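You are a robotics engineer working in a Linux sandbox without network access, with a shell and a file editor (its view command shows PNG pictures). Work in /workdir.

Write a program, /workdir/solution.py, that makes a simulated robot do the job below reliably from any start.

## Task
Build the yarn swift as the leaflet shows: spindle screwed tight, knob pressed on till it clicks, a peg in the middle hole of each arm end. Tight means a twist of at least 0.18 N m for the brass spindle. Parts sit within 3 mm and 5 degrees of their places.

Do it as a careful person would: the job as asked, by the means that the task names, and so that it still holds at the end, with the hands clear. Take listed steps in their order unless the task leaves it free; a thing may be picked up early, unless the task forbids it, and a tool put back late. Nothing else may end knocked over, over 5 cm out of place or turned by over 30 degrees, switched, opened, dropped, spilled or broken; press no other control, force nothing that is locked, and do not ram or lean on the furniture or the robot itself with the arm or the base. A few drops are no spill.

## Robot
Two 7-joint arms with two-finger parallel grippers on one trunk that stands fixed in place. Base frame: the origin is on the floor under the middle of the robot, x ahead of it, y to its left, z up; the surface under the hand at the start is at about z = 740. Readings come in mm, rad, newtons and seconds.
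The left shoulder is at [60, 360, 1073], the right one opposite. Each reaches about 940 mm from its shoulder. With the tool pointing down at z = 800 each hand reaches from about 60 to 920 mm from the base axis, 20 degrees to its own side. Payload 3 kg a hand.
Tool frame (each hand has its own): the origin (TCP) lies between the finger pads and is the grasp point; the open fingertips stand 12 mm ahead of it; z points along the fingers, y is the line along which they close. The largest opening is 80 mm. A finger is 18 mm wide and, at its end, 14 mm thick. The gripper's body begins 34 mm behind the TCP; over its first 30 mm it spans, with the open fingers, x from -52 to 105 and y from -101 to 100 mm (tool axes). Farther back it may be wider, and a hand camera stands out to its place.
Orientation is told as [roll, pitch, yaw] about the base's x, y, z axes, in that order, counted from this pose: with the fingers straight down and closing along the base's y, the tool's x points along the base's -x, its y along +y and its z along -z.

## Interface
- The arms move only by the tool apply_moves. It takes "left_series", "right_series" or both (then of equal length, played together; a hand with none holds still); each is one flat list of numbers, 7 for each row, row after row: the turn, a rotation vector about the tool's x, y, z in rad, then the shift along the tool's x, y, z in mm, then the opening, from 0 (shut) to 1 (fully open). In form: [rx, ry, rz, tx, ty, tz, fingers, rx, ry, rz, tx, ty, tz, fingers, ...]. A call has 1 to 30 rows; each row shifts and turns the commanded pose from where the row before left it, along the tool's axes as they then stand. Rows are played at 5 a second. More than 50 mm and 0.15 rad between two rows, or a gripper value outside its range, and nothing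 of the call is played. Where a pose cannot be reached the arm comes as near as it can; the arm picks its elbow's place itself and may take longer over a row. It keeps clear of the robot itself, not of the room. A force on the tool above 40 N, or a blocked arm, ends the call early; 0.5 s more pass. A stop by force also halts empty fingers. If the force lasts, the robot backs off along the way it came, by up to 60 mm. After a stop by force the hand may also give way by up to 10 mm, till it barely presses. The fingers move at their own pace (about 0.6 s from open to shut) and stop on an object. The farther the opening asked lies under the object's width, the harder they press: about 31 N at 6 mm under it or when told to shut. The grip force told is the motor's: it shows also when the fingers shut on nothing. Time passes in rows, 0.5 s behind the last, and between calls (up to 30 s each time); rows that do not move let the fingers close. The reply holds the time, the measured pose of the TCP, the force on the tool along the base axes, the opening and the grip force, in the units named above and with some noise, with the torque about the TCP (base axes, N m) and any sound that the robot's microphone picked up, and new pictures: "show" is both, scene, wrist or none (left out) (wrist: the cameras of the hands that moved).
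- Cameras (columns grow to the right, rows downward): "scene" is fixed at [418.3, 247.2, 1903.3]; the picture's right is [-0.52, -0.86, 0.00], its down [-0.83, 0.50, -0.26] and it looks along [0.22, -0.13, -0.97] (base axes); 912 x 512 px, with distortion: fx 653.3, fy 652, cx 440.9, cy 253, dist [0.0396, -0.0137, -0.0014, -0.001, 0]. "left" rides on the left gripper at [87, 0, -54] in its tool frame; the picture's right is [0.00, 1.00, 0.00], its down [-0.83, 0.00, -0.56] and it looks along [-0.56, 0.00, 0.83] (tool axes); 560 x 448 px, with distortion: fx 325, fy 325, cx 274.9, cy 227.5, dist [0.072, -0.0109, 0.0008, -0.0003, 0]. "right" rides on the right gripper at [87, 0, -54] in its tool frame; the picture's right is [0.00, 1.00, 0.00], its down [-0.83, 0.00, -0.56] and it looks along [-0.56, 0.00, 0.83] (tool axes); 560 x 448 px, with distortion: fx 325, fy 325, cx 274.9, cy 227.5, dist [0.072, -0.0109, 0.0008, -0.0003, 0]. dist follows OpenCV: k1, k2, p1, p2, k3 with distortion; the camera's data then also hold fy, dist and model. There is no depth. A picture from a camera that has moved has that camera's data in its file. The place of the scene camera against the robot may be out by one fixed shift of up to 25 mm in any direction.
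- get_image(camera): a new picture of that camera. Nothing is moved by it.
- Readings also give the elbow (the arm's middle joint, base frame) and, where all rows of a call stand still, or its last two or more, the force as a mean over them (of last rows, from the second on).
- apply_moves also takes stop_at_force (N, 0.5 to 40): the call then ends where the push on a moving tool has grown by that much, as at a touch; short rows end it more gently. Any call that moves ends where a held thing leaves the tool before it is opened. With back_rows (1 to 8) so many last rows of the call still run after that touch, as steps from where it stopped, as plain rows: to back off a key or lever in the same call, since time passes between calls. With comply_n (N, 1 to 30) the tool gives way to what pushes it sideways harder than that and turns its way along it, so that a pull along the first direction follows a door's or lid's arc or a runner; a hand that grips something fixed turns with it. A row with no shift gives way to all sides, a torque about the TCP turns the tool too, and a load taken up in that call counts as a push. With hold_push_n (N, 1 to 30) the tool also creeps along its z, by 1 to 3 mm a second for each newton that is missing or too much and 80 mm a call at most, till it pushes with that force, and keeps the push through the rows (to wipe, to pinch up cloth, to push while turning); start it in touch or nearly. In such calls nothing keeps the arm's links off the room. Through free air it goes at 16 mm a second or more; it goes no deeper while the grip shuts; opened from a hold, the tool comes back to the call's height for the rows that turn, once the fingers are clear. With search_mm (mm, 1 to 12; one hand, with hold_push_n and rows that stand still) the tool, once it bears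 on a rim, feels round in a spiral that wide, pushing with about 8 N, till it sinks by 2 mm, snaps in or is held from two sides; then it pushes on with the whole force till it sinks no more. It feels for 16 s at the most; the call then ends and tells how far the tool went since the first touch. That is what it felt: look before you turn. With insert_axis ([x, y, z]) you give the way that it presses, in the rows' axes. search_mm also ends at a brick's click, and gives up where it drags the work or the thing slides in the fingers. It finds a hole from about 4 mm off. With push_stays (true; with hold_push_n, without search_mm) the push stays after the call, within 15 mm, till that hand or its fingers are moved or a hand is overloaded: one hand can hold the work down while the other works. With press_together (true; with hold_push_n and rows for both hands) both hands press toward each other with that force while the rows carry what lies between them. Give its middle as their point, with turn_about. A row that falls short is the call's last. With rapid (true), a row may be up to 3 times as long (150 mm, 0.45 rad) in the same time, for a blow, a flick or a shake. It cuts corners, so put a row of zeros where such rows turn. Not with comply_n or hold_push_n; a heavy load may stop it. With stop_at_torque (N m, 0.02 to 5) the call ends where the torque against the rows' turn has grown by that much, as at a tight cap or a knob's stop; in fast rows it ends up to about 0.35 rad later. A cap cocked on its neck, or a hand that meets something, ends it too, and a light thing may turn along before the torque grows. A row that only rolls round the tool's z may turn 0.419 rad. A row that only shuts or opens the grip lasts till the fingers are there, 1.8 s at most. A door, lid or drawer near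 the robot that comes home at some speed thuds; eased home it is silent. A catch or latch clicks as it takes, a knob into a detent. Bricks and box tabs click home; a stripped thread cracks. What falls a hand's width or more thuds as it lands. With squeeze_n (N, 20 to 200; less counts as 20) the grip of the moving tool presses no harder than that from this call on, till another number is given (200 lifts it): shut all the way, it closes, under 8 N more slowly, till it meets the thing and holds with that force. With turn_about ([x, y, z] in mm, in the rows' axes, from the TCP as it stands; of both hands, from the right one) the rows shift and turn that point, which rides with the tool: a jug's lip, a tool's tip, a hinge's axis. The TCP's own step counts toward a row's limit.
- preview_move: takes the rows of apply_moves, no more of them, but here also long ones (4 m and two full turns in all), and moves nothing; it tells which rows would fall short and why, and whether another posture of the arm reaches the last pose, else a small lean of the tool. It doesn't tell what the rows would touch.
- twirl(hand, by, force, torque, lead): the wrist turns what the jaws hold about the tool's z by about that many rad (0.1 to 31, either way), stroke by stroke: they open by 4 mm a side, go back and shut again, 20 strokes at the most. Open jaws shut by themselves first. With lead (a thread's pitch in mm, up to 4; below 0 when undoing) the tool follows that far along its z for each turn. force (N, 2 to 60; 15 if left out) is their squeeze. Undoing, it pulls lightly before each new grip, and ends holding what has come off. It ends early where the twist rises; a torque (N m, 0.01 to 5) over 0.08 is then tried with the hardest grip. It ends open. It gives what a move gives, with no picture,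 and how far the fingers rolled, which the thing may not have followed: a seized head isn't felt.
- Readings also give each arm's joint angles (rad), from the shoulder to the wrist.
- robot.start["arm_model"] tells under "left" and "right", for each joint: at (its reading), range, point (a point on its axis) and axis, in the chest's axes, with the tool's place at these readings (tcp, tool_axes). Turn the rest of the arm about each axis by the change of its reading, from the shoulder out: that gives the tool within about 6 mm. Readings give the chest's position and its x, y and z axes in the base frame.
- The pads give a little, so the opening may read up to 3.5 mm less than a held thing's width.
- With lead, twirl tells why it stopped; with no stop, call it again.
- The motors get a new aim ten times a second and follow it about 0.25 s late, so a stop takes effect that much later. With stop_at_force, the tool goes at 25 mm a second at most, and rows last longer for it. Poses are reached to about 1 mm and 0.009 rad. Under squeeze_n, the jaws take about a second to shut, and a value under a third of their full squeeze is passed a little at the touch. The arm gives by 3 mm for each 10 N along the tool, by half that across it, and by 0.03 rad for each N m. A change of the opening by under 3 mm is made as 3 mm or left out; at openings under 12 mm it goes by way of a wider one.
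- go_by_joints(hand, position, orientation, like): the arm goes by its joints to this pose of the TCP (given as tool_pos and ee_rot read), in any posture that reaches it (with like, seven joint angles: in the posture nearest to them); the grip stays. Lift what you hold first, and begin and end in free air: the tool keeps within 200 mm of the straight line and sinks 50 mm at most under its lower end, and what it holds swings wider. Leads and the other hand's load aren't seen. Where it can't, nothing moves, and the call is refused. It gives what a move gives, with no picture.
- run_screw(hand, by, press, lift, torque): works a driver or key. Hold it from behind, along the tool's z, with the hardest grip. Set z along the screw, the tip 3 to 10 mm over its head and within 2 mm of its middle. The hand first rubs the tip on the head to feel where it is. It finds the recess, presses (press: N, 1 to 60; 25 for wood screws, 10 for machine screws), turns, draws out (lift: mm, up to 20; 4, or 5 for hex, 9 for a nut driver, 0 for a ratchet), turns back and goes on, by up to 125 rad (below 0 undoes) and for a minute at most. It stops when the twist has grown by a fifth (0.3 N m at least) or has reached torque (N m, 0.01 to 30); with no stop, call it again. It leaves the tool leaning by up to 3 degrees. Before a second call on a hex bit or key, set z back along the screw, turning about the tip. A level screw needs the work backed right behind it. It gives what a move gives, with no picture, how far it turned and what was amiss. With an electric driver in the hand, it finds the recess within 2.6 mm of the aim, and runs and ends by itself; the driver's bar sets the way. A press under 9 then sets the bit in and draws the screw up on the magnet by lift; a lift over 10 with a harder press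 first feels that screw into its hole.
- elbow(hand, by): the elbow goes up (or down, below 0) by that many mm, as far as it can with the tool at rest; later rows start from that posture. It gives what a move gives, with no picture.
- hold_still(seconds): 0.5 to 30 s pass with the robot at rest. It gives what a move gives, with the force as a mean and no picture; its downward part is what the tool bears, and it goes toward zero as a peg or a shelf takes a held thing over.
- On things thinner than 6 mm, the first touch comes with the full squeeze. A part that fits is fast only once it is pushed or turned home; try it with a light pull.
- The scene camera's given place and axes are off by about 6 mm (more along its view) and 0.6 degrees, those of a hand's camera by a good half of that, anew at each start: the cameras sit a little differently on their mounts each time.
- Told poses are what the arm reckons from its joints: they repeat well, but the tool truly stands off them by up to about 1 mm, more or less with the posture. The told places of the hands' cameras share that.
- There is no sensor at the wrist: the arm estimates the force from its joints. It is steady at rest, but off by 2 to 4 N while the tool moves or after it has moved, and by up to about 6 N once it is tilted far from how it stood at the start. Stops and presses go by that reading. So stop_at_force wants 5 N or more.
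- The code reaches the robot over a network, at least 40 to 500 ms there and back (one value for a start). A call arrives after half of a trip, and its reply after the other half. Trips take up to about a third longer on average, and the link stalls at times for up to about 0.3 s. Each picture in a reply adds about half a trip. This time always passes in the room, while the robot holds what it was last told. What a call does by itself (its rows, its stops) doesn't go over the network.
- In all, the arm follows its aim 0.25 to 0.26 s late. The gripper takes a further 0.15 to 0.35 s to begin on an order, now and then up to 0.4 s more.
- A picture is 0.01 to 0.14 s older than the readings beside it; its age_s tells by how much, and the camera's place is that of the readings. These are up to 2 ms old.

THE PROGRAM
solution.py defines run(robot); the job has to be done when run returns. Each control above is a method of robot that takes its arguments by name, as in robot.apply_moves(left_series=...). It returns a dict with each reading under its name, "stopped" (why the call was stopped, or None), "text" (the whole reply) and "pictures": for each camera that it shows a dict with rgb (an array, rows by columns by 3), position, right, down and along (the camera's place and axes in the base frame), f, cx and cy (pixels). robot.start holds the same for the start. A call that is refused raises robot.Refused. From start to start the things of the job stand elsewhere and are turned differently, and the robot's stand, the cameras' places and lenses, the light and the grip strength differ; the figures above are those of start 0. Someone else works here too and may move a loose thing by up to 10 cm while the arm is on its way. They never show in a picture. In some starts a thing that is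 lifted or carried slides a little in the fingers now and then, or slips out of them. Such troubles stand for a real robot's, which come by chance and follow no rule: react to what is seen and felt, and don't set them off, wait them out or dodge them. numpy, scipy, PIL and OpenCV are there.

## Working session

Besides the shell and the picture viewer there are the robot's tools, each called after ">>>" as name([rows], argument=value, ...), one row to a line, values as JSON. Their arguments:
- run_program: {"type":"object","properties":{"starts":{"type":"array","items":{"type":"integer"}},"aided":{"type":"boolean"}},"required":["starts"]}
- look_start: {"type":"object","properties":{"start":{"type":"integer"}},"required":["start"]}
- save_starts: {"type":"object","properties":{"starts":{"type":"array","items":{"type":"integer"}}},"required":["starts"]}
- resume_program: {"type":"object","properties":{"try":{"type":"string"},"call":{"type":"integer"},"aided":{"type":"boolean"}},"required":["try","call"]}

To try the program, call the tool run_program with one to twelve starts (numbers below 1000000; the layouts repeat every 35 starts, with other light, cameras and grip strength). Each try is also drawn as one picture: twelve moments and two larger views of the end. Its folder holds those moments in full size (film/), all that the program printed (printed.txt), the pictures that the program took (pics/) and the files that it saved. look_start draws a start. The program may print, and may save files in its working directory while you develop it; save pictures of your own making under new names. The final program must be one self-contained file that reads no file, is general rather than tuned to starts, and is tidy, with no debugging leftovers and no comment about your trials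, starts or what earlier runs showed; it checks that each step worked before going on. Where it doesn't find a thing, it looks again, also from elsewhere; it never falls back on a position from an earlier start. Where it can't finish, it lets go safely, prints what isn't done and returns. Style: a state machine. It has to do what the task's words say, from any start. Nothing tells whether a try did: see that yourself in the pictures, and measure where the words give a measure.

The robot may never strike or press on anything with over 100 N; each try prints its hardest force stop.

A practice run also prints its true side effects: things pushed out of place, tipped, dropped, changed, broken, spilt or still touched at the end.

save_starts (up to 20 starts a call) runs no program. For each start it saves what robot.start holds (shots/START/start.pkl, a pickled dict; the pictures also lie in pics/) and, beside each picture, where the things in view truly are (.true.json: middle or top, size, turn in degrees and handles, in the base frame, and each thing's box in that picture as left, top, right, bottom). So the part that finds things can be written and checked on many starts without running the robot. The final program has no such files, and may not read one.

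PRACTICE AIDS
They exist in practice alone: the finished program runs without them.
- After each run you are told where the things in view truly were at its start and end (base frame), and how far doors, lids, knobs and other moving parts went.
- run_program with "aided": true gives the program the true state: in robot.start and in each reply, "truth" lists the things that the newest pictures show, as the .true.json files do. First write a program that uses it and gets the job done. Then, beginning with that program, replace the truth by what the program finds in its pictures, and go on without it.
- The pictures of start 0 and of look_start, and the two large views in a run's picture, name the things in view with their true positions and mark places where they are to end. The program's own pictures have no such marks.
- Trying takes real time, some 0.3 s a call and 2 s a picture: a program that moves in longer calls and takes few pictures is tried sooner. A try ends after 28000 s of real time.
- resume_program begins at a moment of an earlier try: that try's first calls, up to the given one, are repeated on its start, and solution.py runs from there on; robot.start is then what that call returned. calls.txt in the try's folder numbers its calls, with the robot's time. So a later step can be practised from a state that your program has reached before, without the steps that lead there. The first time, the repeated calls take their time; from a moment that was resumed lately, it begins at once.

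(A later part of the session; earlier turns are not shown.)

View /tmp/a.png

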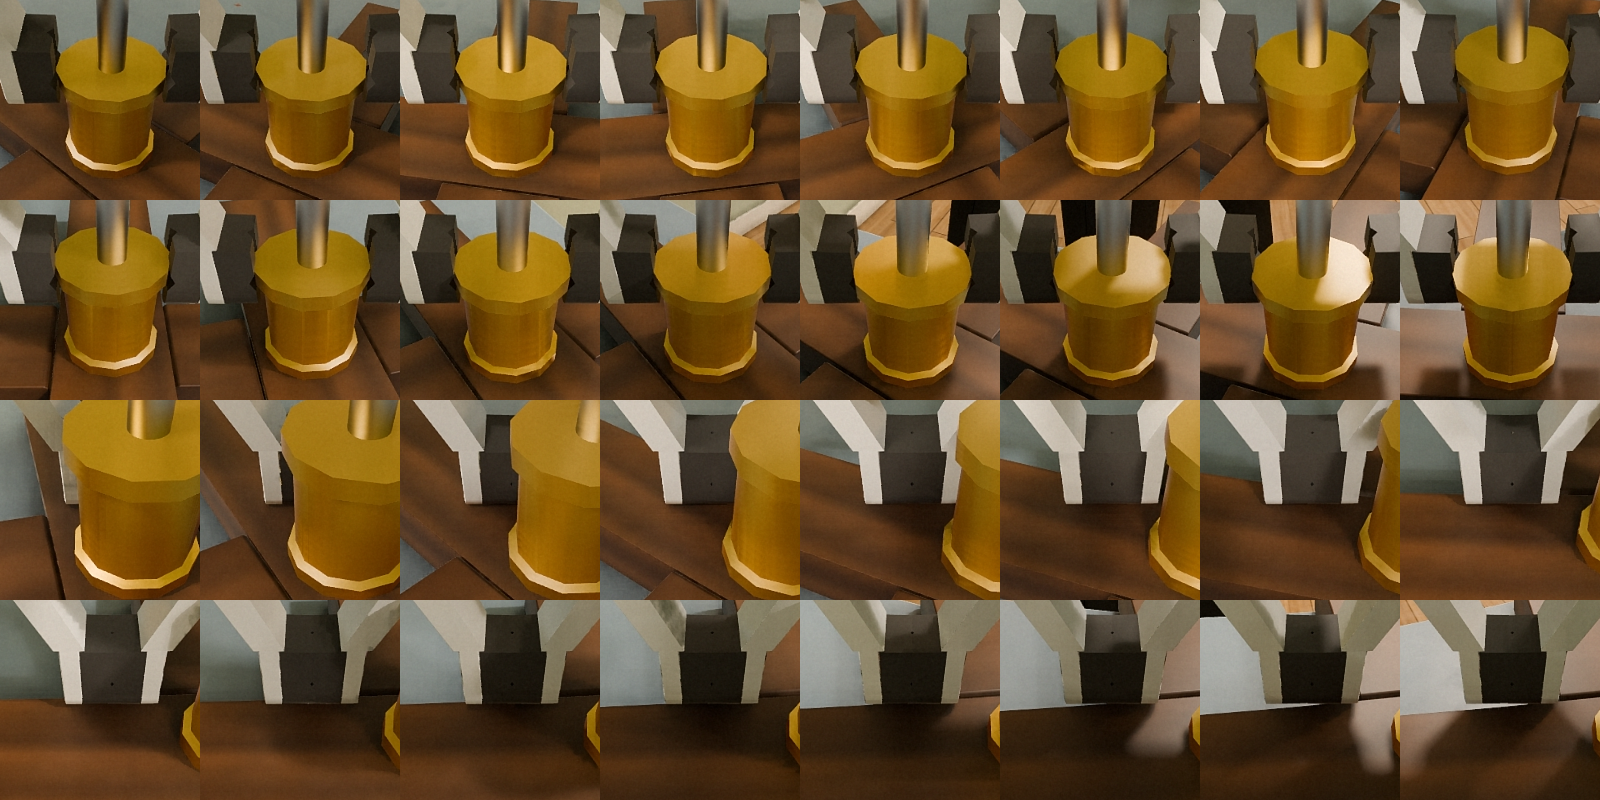

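```bash
cd /workdir && wc -l src/*.py dev/*.py && cat mk && cat src/00_head.py src/10_shapes.py src/15_parts.py
```

```text
    89 src/00_head.py
   157 src/10_shapes.py
   105 src/15_parts.py
   311 src/20_vision.py
   124 src/25_finding.py
    97 src/30_reach.py
   121 src/35_plan.py
   117 src/40_arm.py
   187 src/50_scene.py
   176 src/60_work.py
   151 src/70_job.py
    41 dev/cam.py
    52 dev/e1.py
    30 dev/e2.py
    38 dev/f1.py
     5 dev/f10.py
    14 dev/f2.py
    12 dev/f3.py
    54 dev/f4.py
     7 dev/f5.py
    13 dev/f6.py
     5 dev/f7.py
     7 dev/f8.py
    17 dev/f9.py
    21 dev/geo.py
    46 dev/geo2.py
    83 dev/harness.py
    17 dev/lib.py
    36 dev/mo.py
    16 dev/mont.py
    36 dev/p1.py
    20 dev/p2.py
    24 dev/p3.py
    19 dev/plot.py
    26 dev/pv.py
    49 dev/survey_prog.py
    12 dev/t1.py
    22 dev/t2.py
     8 dev/t3.py
  2365 total
#!/bin/bash
# usage: ./mk [dev files...]
cd /workdir; cat src/[0-9]*.py > solution.py
for f in "$@"; do cat dev/$f.py >> solution.py; done
python -m py_compile solution.py && rm -rf __pycache__
"""Builds the yarn swift: two crossed feet, brass spindle, two crossed arms, knob, four pegs.

The hand cameras calibrate themselves on the parts and find each part by fitting its shape to
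the edges in the pictures.  A state machine takes the leaflet's steps in order, checks each one
and repeats what failed.  Units are mm, rad and N; a pose is a 4 x 4 matrix in the base frame.
"""
import copy
import itertools
import math
from collections import namedtuple
from enum import Enum, auto
from functools import cached_property

import cv2
import numpy as np
from numpy.linalg import inv as inverse
from scipy.spatial import ConvexHull, cKDTree
from scipy.spatial.transform import Rotation

PI = math.pi
UP = np.array([0.0, 0.0, 1.0])
HANDS = ("left", "right")


class Trouble(Exception):
    """A step did not work."""


# ---------------------------------------------------------------- poses

def pose(point=(0, 0, 0), turn=(0, 0, 0)):
    out = np.eye(4)
    out[:3, :3] = cv2.Rodrigues(np.array(turn, float))[0]
    out[:3, 3] = point
    return out


def shift(x=0.0, y=0.0, z=0.0):
    out = np.eye(4)
    out[:3, 3] = x, y, z
    return out


def about(axis, angle):
    return pose(turn=np.eye(3)["xyz".index(axis)] * angle)


def flat(x, y, z, yaw=0.0):
    return pose((x, y, z), (0, 0, yaw))


def carry(frame, points):
    return np.asarray(points, float) @ frame[:3, :3].T + frame[:3, 3]


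def turn_of(frame):
    return Rotation.from_matrix(frame[:3, :3]).as_rotvec()


def yaw_of(frame):
    return math.atan2(frame[1, 0], frame[0, 0])


def tilt_of(frame):
    return math.acos(np.clip(frame[2, 2], -1, 1))


def wrap(angle, period=2 * PI):
    return (angle + period / 2) % period - period / 2


def unit(vectors):
    vectors = np.asarray(vectors, float)
    return vectors / np.maximum(np.linalg.norm(vectors, axis=-1, keepdims=True), 1e-9)


def apart(a, b):
    """Distance and angle between two poses."""
    step = inverse(a) @ b
    return np.linalg.norm(step[:3, 3]), np.linalg.norm(turn_of(step))


DOWN = about("y", PI)


def tool_at(point, yaw=0.0, pitch=0.0):
    """Fingers down, camera looking toward yaw; a positive pitch swings the fingertips back."""
    return flat(*point, yaw) @ about("y", pitch) @ DOWN


# ---------------------------------------------------------------- shapes

# Tint of each stuff against the table: log red/green, log green/blue, log brightness.
TABLE, BEECH, WALNUT, RED, BRASS, STEEL, RUBBER, PLASTIC, PAPER, YARN, BORE = range(11)
TINTS = np.array([[0, 0, 0], [0.27, 0.42, 0.15], [0.45, 0.5, -0.7], [0.8, 0.7, -0.4],
                  [0.25, 0.7, 0.2], [0.05, 0.1, 0.1], [0.08, 0.08, -1.2], [0.08, 0.08, 0.3],
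                  [0.12, 0.12, 0.45], [-0.6, 0.05, -0.1], [0.3, 0.4, -2.5]])


class Solid:
    """A convex piece of a shape."""

    def __init__(self, corners, stuff):
        self.corners = np.array(corners, float)
        self.stuff = stuff
        hull = ConvexHull(self.corners)
        self.planes = np.unique(hull.equations.round(6), axis=0)
        self.triangles = self.corners[hull.simplices]
        self.middle = self.corners.mean(0)
        self.radius = np.linalg.norm(self.corners - self.middle, axis=1).max()


def box(xs, ys, zs, stuff):
    return Solid(list(itertools.product(xs, ys, zs)), stuff)


def circle(count):
    angles = (np.arange(count) + 0.5) * 2 * PI / count
    return np.c_[np.cos(angles), np.sin(angles), np.zeros(count)]


class Shape:
    """Convex solids, and points along the edges that a picture may show.

    An edge point is a row: place, direction, the normals of its two faces, stuff inside and
    stuff outside.  The last is -1 unless the edge is a mark on a face, like a hole's rim.
    """

    def __init__(self, stuff, solids=()):
        self.stuff, self.solids = stuff, list(solids)
        self.edges = np.zeros((0, 14))
        self.flanks = np.zeros((0, 5))
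        self.spins, self.rests, self.grasps = np.eye(4)[None], [], []
        self.play = np.zeros(6)

    @cached_property
    def corners(self):
        return np.vstack([solid.corners for solid in self.solids])

    @cached_property
    def core(self):
        """Points well inside the shape."""
        return np.vstack([solid.middle + share * (solid.corners - solid.middle)
                          for solid in self.solids for share in (0.3, 0.6)])

    @cached_property
    def skin(self):
        """Points all over the shape's surface."""
        spacing = 20 if self.stuff in (PAPER, PLASTIC) else 6
        points = [self.corners]
        for triangle in np.vstack([solid.triangles for solid in self.solids]):
            count = int(np.linalg.norm(triangle - triangle[[1, 2, 0]], axis=1).max() / spacing * 1.5) + 1
            shares = [(i, j, count - i - j) for i in range(count + 1) for j in range(count + 1 - i)]
            points.append(np.array(shares) @ triangle / count)
        points = np.vstack(points)
        return points[np.unique(np.round(points / spacing), axis=0, return_index=True)[1]]

    def add_edge(self, places, directions, first, second, inside, outside=-1):
        rows = np.zeros((len(places), 14))
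        rows[:, :3], rows[:, 3:6], rows[:, 6:9], rows[:, 9:12] = places, directions, first, second
        rows[:, 12:] = inside, outside
        self.edges = np.vstack([self.edges, rows])

    def add_line(self, a, b, first, second, stuff, spacing=4.0):
        a, b = np.array(a, float), np.array(b, float)
        count = int(np.clip(np.linalg.norm(b - a) / spacing + 0.37, 3, 40))
        share = (np.arange(count)[:, None] + 0.75) / (count + 0.5)
        self.add_edge(a + share * (b - a), unit(b - a), first, second, stuff)

    def add_prism(self, outline, width, stuff):
        """Edges of an outline in x and z, counterclockwise, drawn out along y."""
        corners = np.array([(x, 0, z) for x, z in outline], float)
        sides = np.roll(corners, -1, 0) - corners
        normals = unit(np.c_[sides[:, 2], sides[:, 1], -sides[:, 0]])
        half = np.array([0, width / 2, 0])
        for i, corner in enumerate(corners):
            if sides[i - 1] @ normals[i] > 1e-6:
                self.add_line(corner - half, corner + half, normals[i - 1], normals[i], stuff, 2.0)
            if np.linalg.norm(sides[i]) > 4:
                for side in (half, -half):
                    self.add_line(corner + side, corner + sides[i] + side, normals[i], unit(side), stuff)

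    def add_mark(self, middle, radius, facing, inside, outside):
        ring = circle(20)
        self.add_edge(np.array(middle) + radius * ring, np.cross(UP, ring), facing * UP, ring,
                      inside, outside)

    def add_turned(self, profile, stuff):
        """A body of revolution about z; the profile lists radius and height from below."""
        corners = np.array([(0, profile[0][1]), *profile, (0, profile[-1][1])], float)
        sides = np.diff(corners, axis=0)
        normals = unit(np.c_[sides[:, 1], -sides[:, 0]])
        for i in range(1, len(corners) - 1):
            (radius, z), (next_radius, next_z) = corners[i], corners[i + 1]
            if sides[i - 1] @ normals[i] > 1e-6:
                ring = circle(32 if radius > 7 else 14)
                faces = [n[0] * ring + n[1] * UP for n in normals[i - 1:i + 1]]
                self.add_edge(radius * ring + z * UP, np.cross(UP, ring), *faces, stuff)
            if next_z > z:
                ring = circle(12)
                self.solids.append(Solid(np.r_[radius * ring + z * UP, next_radius * ring + next_z * UP], stuff))
                count = int((next_z - z) / 2 + 0.87)
                for share in (np.arange(count) + 0.5) / count:
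                    self.flanks = np.vstack([self.flanks, [*(corners[i] + share * sides[i]), *normals[i], stuff]])

    def outline(self, eye):
        """The edge points that bound the shape, or mark it, as seen from eye."""
        edges = self.edges
        sight = unit(eye - edges[:, :3])
        first, second = (sight * edges[:, 6:9]).sum(1), (sight * edges[:, 9:12]).sum(1)
        found = [edges[np.where(edges[:, 13] >= 0, first > 0.3, first * second < 0)]]
        radius, z, out, up, stuff = self.flanks.T
        cosine = (out * radius - up * (eye[2] - z)) / (out * max(math.hypot(*eye[:2]), 1e-6))
        seen = abs(cosine) < 0.95
        radius, z, out, up, stuff = self.flanks[seen].T
        for side in (1, -1):
            angle = math.atan2(eye[1], eye[0]) + side * np.arccos(cosine[seen])
            c, s = np.cos(angle), np.sin(angle)
            normal = np.c_[out * c, out * s, up]
            found.append(np.c_[radius * c, radius * s, z, -up * c, -up * s, out,
                               normal, normal, stuff, np.full(len(z), -1)])
        return np.vstack(found)

    def depth_along(self, eye, rays):
        """How far each unit ray runs until it meets the shape, and the stuff there."""
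        depth, stuff = np.full(len(rays), np.inf), np.zeros(len(rays), int)
        for solid in self.solids:
            offset = solid.middle - eye
            near = np.flatnonzero(offset @ offset - np.maximum(rays @ offset, 0) ** 2 < solid.radius ** 2)
            if len(near):
                rate = rays[near] @ solid.planes[:, :3].T + 1e-12
                meet = -(solid.planes[:, :3] @ eye + solid.planes[:, 3]) / rate
                enter = np.where(rate < 0, meet, 0).max(1)
                hit = (enter < np.where(rate > 0, meet, np.inf).min(1)) & (enter < depth[near])
                depth[near[hit]], stuff[near[hit]] = enter[hit], solid.stuff
        return depth, stuff

    def gap_to(self, points, within=np.inf):
        """A lower bound of each point's distance from the shape, capped at within."""
        gap = np.full(len(points), within, float)
        for solid in self.solids:
            near = np.flatnonzero(((points - solid.middle) ** 2).sum(1) < (solid.radius + within) ** 2)
            if len(near):
                beyond = (points[near] @ solid.planes[:, :3].T + solid.planes[:, 3]).max(1)
                gap[near] = np.minimum(gap[near], beyond)
        return gap

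# ---------------------------------------------------------------- the parts

# A way to lie on the table: pose, size of the part that a top view shows, yaws worth a try.
Rest = namedtuple("Rest", "at length width height yaws")


class Grasp:
    """The tool's pose on a part; only a firm grasp may fit the part."""

    def __init__(self, tool, width, cost, firm):
        self.tool, self.width, self.cost, self.firm = tool, width, cost, firm


def spins(count):
    return np.array([about("z", 2 * PI * i / count) for i in range(count)])


class Bar(Shape):
    """A bar with a half-lap notch; its origin is the middle of its underside as it is fitted."""

    def __init__(self, length, width, height, notch_up, stuff, holes):
        end, lap, half = length / 2, width / 2 + 0.6, height / 2
        sides = (-width / 2, width / 2)
        super().__init__(stuff, [box((-end, -lap), sides, (0, height), stuff), box((lap, end), sides, (0, height), stuff),
                                 box((-lap, lap), sides, (0, half) if notch_up else (half, height), stuff)])
        outline = [(-end, 0), (end, 0), (end, height), (lap, height), (lap, half), (-lap, half),
                   (-lap, height), (-end, height)]
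        self.add_prism(outline if notch_up else [(-x, height - z) for x, z in outline], width, stuff)
        for x, radius in holes:
            self.add_mark((x, 0, half if notch_up and x == 0 else height), radius, 1, BORE, stuff)
        self.spins = spins(2)
        self.play = (0.4, 0.4, 0, 0, 0, 0.03)
        self.rests = [Rest(np.eye(4), length, width, height, 1)]
        for offset, lean in itertools.product((0, *np.arange(lap + 13, end - 10, 18)), (0, 12, -12, 24, -24, 36, -36)):
            tips = 12 * math.cos(math.radians(lean)) + 9.5 * abs(math.sin(math.radians(lean)))
            for x in {offset, -offset}:
                cost = abs(offset - lap - 13) / 10 + (x < 0) * 0.5 + abs(lean) / 8
                self.grasps.append(Grasp(tool_at((x, 0, tips + 2.5), 0, math.radians(lean)), width, cost, offset < lap + 35))


class Turned(Shape):
    """A body of revolution about z."""

    def __init__(self, stuff, *sections):
        super().__init__(stuff)
        for profile, own_stuff in sections:
            self.add_turned(profile, own_stuff)
        self.spins = spins(24)
        self.play = (0.4, 0.4, 0.3, 0.01, 0.01, 0)

    def add_grasps(self, z, width, cost, firm, leans, back=0.0):
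        """Grasps across the axis at height z; each lean is from the axis, in degrees, with its cost."""
        for lean, extra in leans.items():
            for angle in {lean, -lean}:
                tool = tool_at((0, 0, z), 0, math.radians(angle)) @ shift(z=-back)
                self.grasps.append(Grasp(tool, width, cost + extra, firm))


LYING = about("y", PI / 2)
END_FOR_END = shift(z=32) @ about("x", PI)

LOWER_FOOT = Bar(220, 40, 20, True, WALNUT, [])
LOWER_FOOT.add_mark((0, 0, 10), 8.1, 1, BRASS, WALNUT)
LOWER_FOOT.add_mark((0, 0, 10), 4, 1, BORE, BRASS)
UPPER_FOOT = Bar(220, 40, 20, False, WALNUT, [(0, 4.7)])
ARM_HOLES = [(0, 4.4)] + [(side * x, 5.3) for side in (1, -1) for x in (85, 110, 135)]
LOWER_ARM = Bar(310, 32, 18, True, BEECH, ARM_HOLES)
UPPER_ARM = Bar(310, 32, 18, False, BEECH, ARM_HOLES)

SPINDLE = Turned(BRASS, ([(3.8, -15.5), (3.8, 0)], STEEL),
                 ([(15.7, 0), (15.7, 4), (14, 4), (14, 28), (15.7, 28), (15.7, 32)], BRASS),
                 ([(3.9, 32), (3.9, 62.5)], STEEL))
SPINDLE.rests = [Rest(shift(-16, 0, 15.7) @ LYING, 32, 31, 31, 8)]
SPINDLE.add_grasps(48, 7.8, 0, True, {0: 0, 15: 1, 30: 1, 45: 1, 60: 1, 75: 1}, back=3)
SPINDLE.add_grasps(52, 7.8, 3, False, {45: 1, 60: 1, 90: 0, 105: 1, 120: 2}, back=6)
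SPINDLE.add_grasps(16, 28, 0, False, {90: 0})
SPINDLE.add_grasps(16, 31.4, 2, False, {45: 2, 60: 1, 75: 0, 105: 0, 120: 1, 135: 2}, back=4)
SPINDLE.grasps += [Grasp(shift(z=16) @ about("x", side * PI / 2) @ shift(z=-back), 32, cost, False)
                   for side in (1, -1) for back, cost in ((18, 2), (21.5, 6))]

KNOB = Turned(RED, ([(11.2, 0), (11.2, 9.4), (12.5, 9.4), (14.1, 20.8), (8.9, 28.5)], RED))
KNOB.rests = [Rest(np.eye(4), 26, 26, 28, 1), Rest(shift(-14, 0, 11.1) @ about("y", 1.43), 28, 26, 26, 8),
              Rest(shift(z=28.5) @ about("y", PI), 26, 26, 28, 1)]
KNOB.add_grasps(17, 28, 0, True, {0: 0})
KNOB.add_grasps(18, 28, 0, True, {15: 2, 30: 5, 45: 8, 60: 9, 75: 10}, back=3)
KNOB.add_grasps(19, 28, 3, False, {45: 3, 135: 3, 150: 1, 165: 1}, back=7)

PEG = Turned(RED, ([(4.85, -16), (4.85, 0), (9, 0), (9, 19), (7, 30), (7, 64), (10, 78.5), (5.8, 84.3)], RED))
PEG.rests = [Rest(shift(-40, 0, 9) @ about("y", 1.557), 88, 17, 18, 2)]
PEG.add_grasps(57, 14, 0, True, {0: 0, 15: 2, 30: 4, 45: 6})
PEG.add_grasps(47, 14, 5, True, {60: 1, 75: 0, 90: 1}, back=8)

BLOCK = Shape(BEECH, [box((-100, 100), (-60, 60), (0, 24), BEECH)])
BLOCK.add_prism([(-100, 0), (100, 0), (100, 24), (-100, 24)], 120, BEECH)
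BLOCK.add_mark((75, 35, 24), 5.75, 1, BORE, BEECH)
BLOCK.rests = [Rest(np.eye(4), 200, 120, 24, 2)]
SPINDLE_SLOT = shift(75, 35, 24)
PEG_SLOTS = [shift(x, y, 24) for x, y in ((-75, 35), (-40, -35), (-5, 35), (30, -35))]

LEAFLET_SIDE = [(0, 0), (200, 0), (140, 300)]
LEAFLET = Shape(PAPER, [Solid([(x, y, z) for x, z in LEAFLET_SIDE for y in (-210, 210)], PAPER)])
LEAFLET.add_prism(LEAFLET_SIDE, 420, PAPER)
LEAFLET.edges = LEAFLET.edges[LEAFLET.edges[:, 0] < LEAFLET.edges[:, 2] * 140 / 300 + 1]
YARN_BALL = Turned(YARN, ([(40, 0), (60, 25), (60, 70), (40, 95)], YARN))
```

```bash
cd /workdir && cat src/20_vision.py src/25_finding.py
```

```text
# ---------------------------------------------------------------- pictures

class Thing:
    """A shape at a pose, which is None while it is not found; on is the thing that it sits in."""

    def __init__(self, name, shape, at=None):
        self.name, self.shape, self.at, self.on = name, shape, at, None
        self.last_seen, self.held = None, False

    def lose(self):
        self.last_seen, self.at, self.on, self.held = self.at[:3, 3], None, None, False


def finger(side):
    shank = ((8, -7), (16, -7), (27, -26), (10, -26), (10, -36), (27, -36))
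    return Shape(PLASTIC, [box((-9.5, 9.5), (0, side * 9), (-7, 12), RUBBER),
                           box((-9.5, 9.5), (side * 9, side * 14.5), (-7, 12), PLASTIC),
                           Solid([(x, side * y, z) for x in (-11, 11) for y, z in shank], PLASTIC)])


FINGERS = {side: finger(side) for side in (1, -1)}


def fingers_at(tool, width):
    return [Thing("finger", shape, tool @ shift(y=side * width / 2)) for side, shape in FINGERS.items()]


class Camera:
    """What is learnt about a hand camera: how it sits on its mount, and the table's tint."""

    def __init__(self):
        self.mount = np.eye(4)
        self.table_tint = None


class View:
    """One picture, with the place of its camera; hand lists the fingers and what they held."""

    def __init__(self, picture, camera, hand):
        self.camera, self.hand = camera, hand
        self.rgb = picture["rgb"].astype(np.float32)
        self.height, self.width = self.rgb.shape[:2]
        self.focal = np.array([picture["f"], picture.get("fy", picture["f"])])
        self.centre = np.array([picture["cx"], picture["cy"]])
        self.lens = np.array(picture.get("dist", np.zeros(5)), float)
        axes = np.array([picture["right"], picture["down"], picture["along"]]).T
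        self.told = pose(picture["position"], Rotation.from_matrix(axes).as_rotvec())
        self.jitter = np.eye(4)
        logs = np.log(cv2.GaussianBlur(self.rgb, (0, 0), 0.7) + 8)
        self.tint = np.dstack([logs[..., 0] - logs[..., 1], logs[..., 1] - logs[..., 2], logs.mean(2)])
        if camera.table_tint is None:
            tints = self.tint[:self.height * 2 // 3].reshape(-1, 3)
            warmth = tints[:, 0] + tints[:, 1]
            camera.table_tint = np.median(tints[warmth < np.percentile(warmth, 20) + 0.1], axis=0)
        self.tint -= camera.table_tint
        bare = abs(self.tint[..., :2]).max(2) < 0.06
        if bare.mean() > 0.05:
            self.tint[..., 2] -= np.median(self.tint[..., 2][bare])

    @property
    def at(self):
        return self.told @ self.camera.mount @ self.jitter

    def imagined(self, told, hand):
        """The same camera at another place, to work out what it would show."""
        other = copy.copy(self)
        other.told, other.hand, other.jitter = told, hand, np.eye(4)
        return other

    def pixels(self, points):
        """Pixels of base-frame points; those out of the lens's range land far outside."""
        seen = carry(inverse(self.at), points)
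        x, y = seen[..., 0] / np.maximum(seen[..., 2], 1), seen[..., 1] / np.maximum(seen[..., 2], 1)
        k1, k2, p1, p2, k3 = self.lens
        r2 = np.minimum(x * x + y * y, 1.6)
        gain = 1 + r2 * (k1 + r2 * (k2 + r2 * k3))
        bent = np.stack([x * gain + 2 * p1 * x * y + p2 * (r2 + 2 * x * x),
                         y * gain + 2 * p2 * x * y + p1 * (r2 + 2 * y * y)], -1)
        return np.where(seen[..., 2:] > 1, np.clip(bent, -9, 9), 9) * self.focal + self.centre

    def rays(self, pixels):
        matrix = np.array([[self.focal[0], 0, self.centre[0]], [0, self.focal[1], self.centre[1]], [0, 0, 1]])
        plain = cv2.undistortPoints(np.array(pixels, float).reshape(-1, 1, 2), matrix, self.lens)[:, 0]
        return unit(np.c_[plain, np.ones(len(plain))] @ self.at[:3, :3].T)

    def on_level(self, pixels, z):
        rays, eye = self.rays(pixels), self.at[:3, 3]
        return eye + rays * ((z - eye[2]) / np.minimum(rays[:, 2], -1e-3))[:, None]

    def shows(self, pixels, margin=0):
        return ((pixels > margin) & (pixels < np.array([self.width, self.height]) - 1 - margin)).all(-1)

    def first_met(self, rays, things):
        """Depth and stuff of the nearest thing along each ray."""
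        depth, stuff = np.full(len(rays), np.inf), np.full(len(rays), TABLE)
        for thing in (*things, *self.hand):
            back = inverse(thing.at)
            own_depth, own_stuff = thing.shape.depth_along(carry(back, self.at[:3, 3]), rays @ back[:3, :3].T)
            nearer = own_depth < depth
            depth[nearer], stuff[nearer] = own_depth[nearer], own_stuff[nearer]
        return depth, stuff

    def sees(self, points, things):
        lines = points - self.at[:3, 3]
        return self.shows(self.pixels(points), 10) & (self.first_met(unit(lines), things)[0] > np.linalg.norm(lines, axis=1))

    def cover(self, things):
        """A mask of the pixels that the things and the fingers hide, with a small rim."""
        pixels = np.stack(np.meshgrid(np.arange(1.5, self.width, 4), np.arange(1.5, self.height, 4)), -1)
        hidden = np.isfinite(self.first_met(self.rays(pixels), things)[0]).reshape(pixels.shape[:2])
        hidden = cv2.resize(hidden.astype(np.uint8), (self.width, self.height), interpolation=cv2.INTER_NEAREST)
        return cv2.dilate(hidden, np.ones((7, 7), np.uint8)) > 0

    def likeness(self, stuff):
        """From -1 to 1, how much each pixel looks like the stuff."""
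        red, yellow, shade = np.moveaxis(self.tint, 2, 0)
        warmth, redness = red + yellow, red - 0.75 * yellow
        if stuff == TABLE:
            return np.clip((0.15 - abs(warmth)) / 0.05, -1, 1)
        if stuff == YARN:
            return np.clip((-0.25 - red) / 0.1, -1, 1)
        if stuff == PAPER:
            return np.clip((warmth - 0.11) / 0.05, -1, 1)
        own = {BEECH: (shade + 0.5) / 0.2, WALNUT: (-0.2 - shade) / 0.2,
               RED: (redness - 0.05) / 0.1, BRASS: (-0.05 - redness) / 0.1}[stuff]
        return np.minimum(np.clip((warmth - 0.22) / 0.1, -1, 1), np.clip(own, -0.4, 1))


def sample(image, pixels):
    pixels = np.asarray(pixels, np.float32)
    return cv2.remap(image, pixels[..., 0], pixels[..., 1], cv2.INTER_LINEAR, borderMode=cv2.BORDER_REPLICATE)


class Edges:
    """The edge points of one thing that one view should show, and where within reach it has them."""

    def __init__(self, view, thing, scene, reach=0):
        self.view, self.thing = view, thing
        rows = thing.shape.outline(carry(inverse(thing.at), view.at[:3, 3]))
        places = carry(thing.at, rows[:, :3])
        pixels = view.pixels(places)
        keep = view.shows(pixels, reach + 4)
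        rows, places, pixels = rows[keep], places[keep], pixels[keep]
        along = unit(view.pixels(carry(thing.at, rows[:, :3] + 0.1 * rows[:, 3:6])) - pixels)
        outward = np.where(rows[:, 13:] >= 0, rows[:, 9:12], rows[:, 6:9] + rows[:, 9:12])
        outward = view.pixels(carry(thing.at, rows[:, :3] + 0.1 * outward)) - pixels
        across = along[:, ::-1] * (1, -1)
        across *= np.where((across * outward).sum(1, keepdims=True) < 0, -1, 1)
        inside, outside = rows[:, 12].astype(int), rows[:, 13].astype(int)
        keep = np.zeros(len(rows), bool)
        if len(rows):
            probes = pixels + across * np.array([0, -2.5, 1.5, 4])[:, None, None]
            depth, stuff = view.first_met(view.rays(probes), scene)
            depth, stuff = depth.reshape(4, -1), stuff.reshape(4, -1)
            distance = np.linalg.norm(places - view.at[:3, 3], axis=1)
            bounding = (stuff[1] == inside) & (stuff[2] == stuff[3]) & (stuff[2] != inside) & (depth[2] > distance - 8)
            keep = (depth[0] > distance - 2) & np.where(outside >= 0, abs(depth - distance).max(0) < 10, bounding)
            outside = np.where(outside >= 0, outside, stuff[2])
        self.shaded = (thing.at[2, :3] @ rows[keep, 6:9].T < -0.9) | (thing.at[2, :3] @ rows[keep, 9:12].T < -0.9)
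        self.local, self.across = rows[keep, :3], across[keep]
        self.pixels, self.found = pixels[keep], np.zeros(keep.sum(), bool)
        if keep.any() and reach:
            self.search(along[keep], inside[keep], outside[keep], reach)

    def search(self, along, inside, outside, reach):
        """Takes the step of the expected tint across each edge point, then centres on it."""
        offsets = np.arange(-reach - 1.5, reach + 1.51, 0.5)
        tints = self.across_edge(self.view.tint, self.pixels, offsets, along) * (1, 1, 0.3)
        steps = tints[:, 6:] - tints[:, :-6]
        expected = (TINTS[outside] - TINTS[inside]) * (1, 1, 0.3)
        size = np.linalg.norm(expected, axis=1)
        strength = (steps * unit(expected)[:, None]).sum(2)
        shiny = (inside == STEEL) & (outside == TABLE)
        strength[shiny] = np.linalg.norm(steps[shiny], axis=2)
        offsets = offsets[3:-3]
        best = (strength * np.exp(-0.4 * (offsets / reach) ** 2)).argmax(1)
        self.found = strength[np.arange(len(best)), best] > np.where(inside == BORE, 0.04, np.maximum(0.2 * size, 0.05))
        self.found &= (best > 0) & (best < len(offsets) - 1)
        self.pixels = self.pixels + self.across * offsets[best, None]
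        offsets = np.arange(-2, 2.01, 0.5)
        for _ in range(2):
            colours = self.across_edge(self.view.rgb, self.pixels, offsets, along)
            change, beyond = colours[:, -1:] - colours[:, :1], unit(colours[:, -1:])
            change -= (self.shaded & (inside != WALNUT))[:, None, None] * beyond * (change * beyond).sum(2, keepdims=True)
            slopes = (np.diff(colours, axis=1) * unit(change)).sum(2)
            weights = np.maximum(slopes, 0) ** 2 + 1e-9
            self.pixels = self.pixels + self.across * (weights @ (offsets[1:] - 0.25) / weights.sum(1))[:, None]

    def across_edge(self, image, pixels, offsets, along):
        line = pixels[:, None] + self.across[:, None] * offsets[:, None]
        return sum(sample(image, line + side * along[:, None]) for side in (-0.8, 0, 0.8)) / 3

    def misses(self):
        return ((self.pixels - self.view.pixels(carry(self.thing.at, self.local))) * self.across).sum(1)

    def agreeing(self):
        distances = np.linalg.norm(carry(self.thing.at, self.local) - self.view.at[:3, 3], axis=1)
        tolerance = np.clip(0.6 * self.view.focal[0] / distances, 1, 2)
        return self.found & (abs(self.misses()) < tolerance + self.shaded)

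    def slopes(self, frame):
        """How each point moves across its edge when it is shifted and turned in frame's axes."""
        camera = self.view.at
        places = carry(self.thing.at, self.local)
        seen = carry(inverse(camera), places)
        pull = self.across * self.view.focal / seen[:, 2:]
        pull = np.c_[pull, -(pull * seen[:, :2]).sum(1) / seen[:, 2]] @ camera[:3, :3].T @ frame[:3, :3]
        return np.c_[pull, np.cross(carry(inverse(frame), places), pull)]


class Freedom:
    """Lets a fit shift and turn things together in the axes of a frame, each way by its spread."""

    def __init__(self, things, spread, frame):
        self.things, self.spread, self.frame = things, np.array(spread, float), frame
        self.moved = np.zeros(6)

    def slopes(self, edges):
        return edges.slopes(self.frame) if edges.thing in self.things else None

    def move(self, step):
        motion = self.frame @ pose(step[:3], step[3:]) @ inverse(self.frame)
        for thing in self.things:
            thing.at = motion @ thing.at
        self.frame = shift(*self.frame[:3, :3] @ step[:3]) @ self.frame


class MountFreedom(Freedom):
    """Lets a fit change how a camera sits on its hand."""

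    def __init__(self, camera):
        super().__init__((), (3, 3, 3, 0.01, 0.01, 0.01), None)
        self.camera = camera
        self.moved = np.r_[camera.mount[:3, 3], turn_of(camera.mount)]

    def slopes(self, edges):
        return -edges.slopes(edges.view.at) if edges.view.camera is self.camera else None

    def move(self, step):
        self.camera.mount = self.camera.mount @ pose(step[:3], step[3:])


class JitterFreedom(Freedom):
    """Lets a fit allow for the arm's own error at one picture."""

    def __init__(self, view):
        super().__init__((), (0.3, 0.3, 0.3, 0.0007, 0.0007, 0.0007), None)
        self.view = view
        self.moved = np.r_[view.jitter[:3, 3], turn_of(view.jitter)]

    def slopes(self, edges):
        return -edges.slopes(self.view.at) if edges.view is self.view else None

    def move(self, step):
        self.view.jitter = self.view.jitter @ pose(step[:3], step[3:])


def sliding(*things):
    """The freedom of things that stand or lie on the table."""
    return Freedom(things, (30, 30, 0, 0, 0, 0.3), shift(*things[0].at[:3, 3]))


def fit(views, things, freedoms, scene, reaches=(8, 4, 2.5, 2)):
    """Moves what is free until the things' edges match the views; returns the last edges."""
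    spread = np.concatenate([freedom.spread for freedom in freedoms])
    for reach in reaches:
        all_edges = [Edges(view, thing, scene, reach) for view in views for thing in things]
        all_edges = [edges for edges in all_edges if len(edges.found)]
        for tolerance in np.geomspace(reach, reach / 4, 4):
            normal = np.eye(len(spread))
            pull = -np.concatenate([freedom.moved for freedom in freedoms]) / np.maximum(spread, 1e-9) * (spread > 0)
            for edges in all_edges:
                blocks = [(i, freedom.slopes(edges)) for i, freedom in enumerate(freedoms)]
                blocks = [(i, slopes) for i, slopes in blocks if slopes is not None]
                if blocks:
                    columns = np.concatenate([np.arange(6) + 6 * i for i, _ in blocks])
                    slopes = np.hstack([slopes for _, slopes in blocks]) * spread[columns]
                    misses = edges.misses()
                    weights = edges.found * np.where(edges.shaded, 0.2, 1) / (1 + (misses / tolerance) ** 2) ** 1.5
                    normal[np.ix_(columns, columns)] += slopes.T @ (slopes * weights[:, None])
                    pull[columns] += slopes.T @ (misses * weights)
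            steps = (np.linalg.solve(normal, pull) * spread).reshape(-1, 6)
            for freedom, step in zip(freedoms, steps):
                freedom.move(step)
                freedom.moved = freedom.moved + step
    return all_edges


def agreement(all_edges, *things, within=np.inf):
    """The share of the things' expected edge points that the views bear out, and their number."""
    flags = [edges.agreeing()[abs(edges.local[:, 0]) < within] for edges in all_edges if edges.thing in things]
    count = sum(map(len, flags))
    return sum(flag.sum() for flag in flags) / (count + 5), count



def support(all_edges, frame=np.eye(4)):
    """The share of the edge points that bear a pose out, the way in frame's x and y where it is least."""
    expected, agreeing = 2 * np.eye(2), np.zeros((2, 2))
    for edges in all_edges:
        ways = unit(edges.slopes(frame)[:, :2])
        expected += ways.T @ ways
        agreeing += ways.T @ (ways * edges.agreeing()[:, None])
    return np.linalg.eigvals(np.linalg.solve(expected, agreeing)).real.min()


def vagueness(all_edges, point):
    """How far off, per pixel of error, the edge points could leave a point that moves with them."""
    slopes = np.vstack([edges.slopes(shift(*point))[~edges.shaded][:, (0, 1, 5)] for edges in all_edges])
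    return math.sqrt(np.linalg.eigvalsh(np.linalg.inv(slopes.T @ slopes + np.diag([0.01, 0.01, 100]))[:2, :2]).max())

# ---------------------------------------------------------------- finding things on the table

CELL = 3.0
PLAN = np.stack(np.meshgrid(np.arange(300, 1200, CELL), np.arange(-900, 900, CELL), [0.0], indexing="ij"), -1)[:, :, 0]


def plan_view(views, covers, stuff, level):
    """From -1 to 1, how much each cell of a level plane looks like the stuff; 0 where unseen."""
    total, count = np.zeros(PLAN.shape[:2], np.float32), np.zeros(PLAN.shape[:2], np.float32)
    for view, cover in zip(views, covers):
        pixels = cv2.resize(view.pixels(PLAN[2::5, 2::5] + level * UP), PLAN.shape[1::-1])
        seen = view.shows(pixels) & (sample(cover.astype(np.float32), pixels) < 0.5)
        total += seen * sample(view.likeness(stuff), pixels)
        count += seen
    return total / (count + 0.3)


def peaks(evidence, length, width, count):
    """The best places (x, y, yaw) for a rectangle that is filled, and bare around."""
    reach = int((math.hypot(length, width) / 2 + 14) / CELL)
    x, y = np.mgrid[-reach:reach + 1, -reach:reach + 1] * CELL
    best, best_yaw = np.full(evidence.shape, -np.inf, np.float32), np.zeros(evidence.shape, np.float32)
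    for yaw in np.linspace(0, PI, int(length / 7) if length > 1.3 * width else 1, endpoint=False):
        beyond = np.maximum(abs(x * math.cos(yaw) + y * math.sin(yaw)) - length / 2,
                            abs(y * math.cos(yaw) - x * math.sin(yaw)) - width / 2)
        inside, rim = beyond < 0, (beyond > 4) & (beyond < 14)
        filled, ringed = (cv2.filter2D(evidence, -1, mask / mask.sum(), borderType=cv2.BORDER_CONSTANT)
                          for mask in (inside, rim))
        score = np.minimum(filled - 0.6 * ringed, 4 * filled)
        best_yaw[score > best] = yaw
        best = np.maximum(best, score)
    found = []
    while len(found) < count and best.max() > 0.3:
        cell = np.unravel_index(best.argmax(), best.shape)
        found.append((*PLAN[cell][:2], best_yaw[cell]))
        near = abs(carry(inverse(flat(*PLAN[cell], best_yaw[cell])), PLAN))
        best[(near[..., 0] < 0.7 * length) & (near[..., 1] < 0.7 * width)] = -1
    return found


class Table:
    """The table top: its height, and how far each cell lies inside its edge."""

    def __init__(self, z):
        self.z = z
        self.inset = np.zeros(PLAN.shape[:2], np.float32)
        self.left, self.right = 900.0, -900.0

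    def trace(self, views):
        bare = plan_view(views, [view.cover(()) for view in views], TABLE, self.z) > 0.2
        bare = cv2.morphologyEx(bare.astype(np.uint8), cv2.MORPH_OPEN, np.ones((9, 9), np.uint8))
        outline = max(cv2.findContours(bare, cv2.RETR_EXTERNAL, cv2.CHAIN_APPROX_SIMPLE)[0], key=cv2.contourArea)
        top = cv2.fillConvexPoly(np.zeros_like(bare), cv2.convexHull(outline), 1)
        self.inset = cv2.distanceTransform(np.pad(top, 1), cv2.DIST_L2, 3)[1:-1, 1:-1] * CELL
        self.right, self.left = np.percentile(PLAN[top > 0][:, 1], (0.5, 99.5))

    def inset_at(self, points):
        cells = np.round((np.asarray(points)[..., :2] - PLAN[0, 0, :2]) / CELL).astype(int)
        cells = np.clip(cells, 0, np.array(self.inset.shape) - 1)
        return self.inset[cells[..., 0], cells[..., 1]]


def best_views(views, thing, scene, count):
    """The views that show the most of a thing's edges at the largest size."""
    sizes = [len(Edges(view, thing, [*scene, thing]).found) / np.linalg.norm(view.at[:3, 3] - thing.at[:3, 3])
             for view in views]
    return [views[i] for i in np.argsort(sizes)[::-1][:count] if sizes[i] > 0]


def filling(views, thing, scene):
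    """From -1 to 1, how much the pixels inside a thing's outline look like its stuff."""
    values = [np.zeros(3)]
    for view in views:
        pixels = view.pixels(carry(thing.at, thing.shape.core))
        pixels = pixels[view.shows(pixels, 2)]
        if len(pixels):
            rays = view.rays(pixels)
            depth, stuff = view.first_met(rays, [thing])
            pixels = pixels[(stuff == thing.shape.stuff) & (depth < view.first_met(rays, scene)[0])]
        if len(pixels):
            values.append(sample(view.likeness(thing.shape.stuff), pixels[None])[0])
    return np.concatenate(values).mean()


def try_pose(views, shape, at, scene, reaches=(8, 4, 2)):
    """Fits a shape from a guessed pose; returns how well it matches, and the fitted pose."""
    trial = Thing("trial", shape, at)
    all_edges = fit(views, [trial], [sliding(trial)], [*scene, trial], reaches)
    share = agreement(all_edges, trial)[0]
    if isinstance(shape, Bar):
        share *= 0.4 + 0.6 * agreement(all_edges, trial, within=22)[0]
    return share * np.clip(0.5 + filling(views, trial, scene), 0, 1), trial.at


def search(views, shape, scene, table, rests):
    """Looks for a shape anywhere on the table; returns matches as (score, pose), best first."""
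    covers = [view.cover(scene) for view in views]
    matches = []
    for rest, length, width, height, spins in rests:
        evidence = plan_view(views, covers, shape.stuff, table.z + height / 2)
        for x, y, yaw in peaks(np.where(table.inset > 0, evidence, -0.5), length, width, 3):
            guesses = [flat(x, y, table.z, yaw + 2 * PI * i / spins) @ rest for i in range(spins)]
            chosen = best_views(views, Thing("trial", shape, guesses[0]), scene, 4)
            matches += [try_pose(chosen, shape, guess, scene) for guess in guesses if chosen]
    return sorted(matches, key=lambda match: -match[0])


def pin_contrast(views, at, scene):
    """How clearly a rod shows where the outer half of the spindle's long pin would be."""
    contrasts = []
    for view in views:
        line = carry(at, np.outer(np.arange(50, 61, 1.0), UP))
        across = unit(np.cross(at[:3, 2], line[0] - view.at[:3, 3]))
        offsets = np.arange(-7, 7.1, 0.5)
        points = line[:, None] + offsets[:, None] * across
        pixels = view.pixels(points)
        distance = np.linalg.norm(line[0] - view.at[:3, 3])
        if view.shows(pixels, 2).all() and (view.first_met(view.rays(pixels[::5, ::4]), scene)[0] > distance).all():
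            profile = np.median(sample(view.tint, pixels), axis=0)
            ends = profile[:4].mean(0), profile[-4:].mean(0)
            beyond = np.maximum(profile - np.maximum(*ends), np.minimum(*ends) - profile).clip(0)
            contrasts.append(np.linalg.norm(beyond[abs(offsets) < 3.5] * (3, 3, 1), axis=1).mean())
    return np.mean(contrasts) if contrasts else None
```

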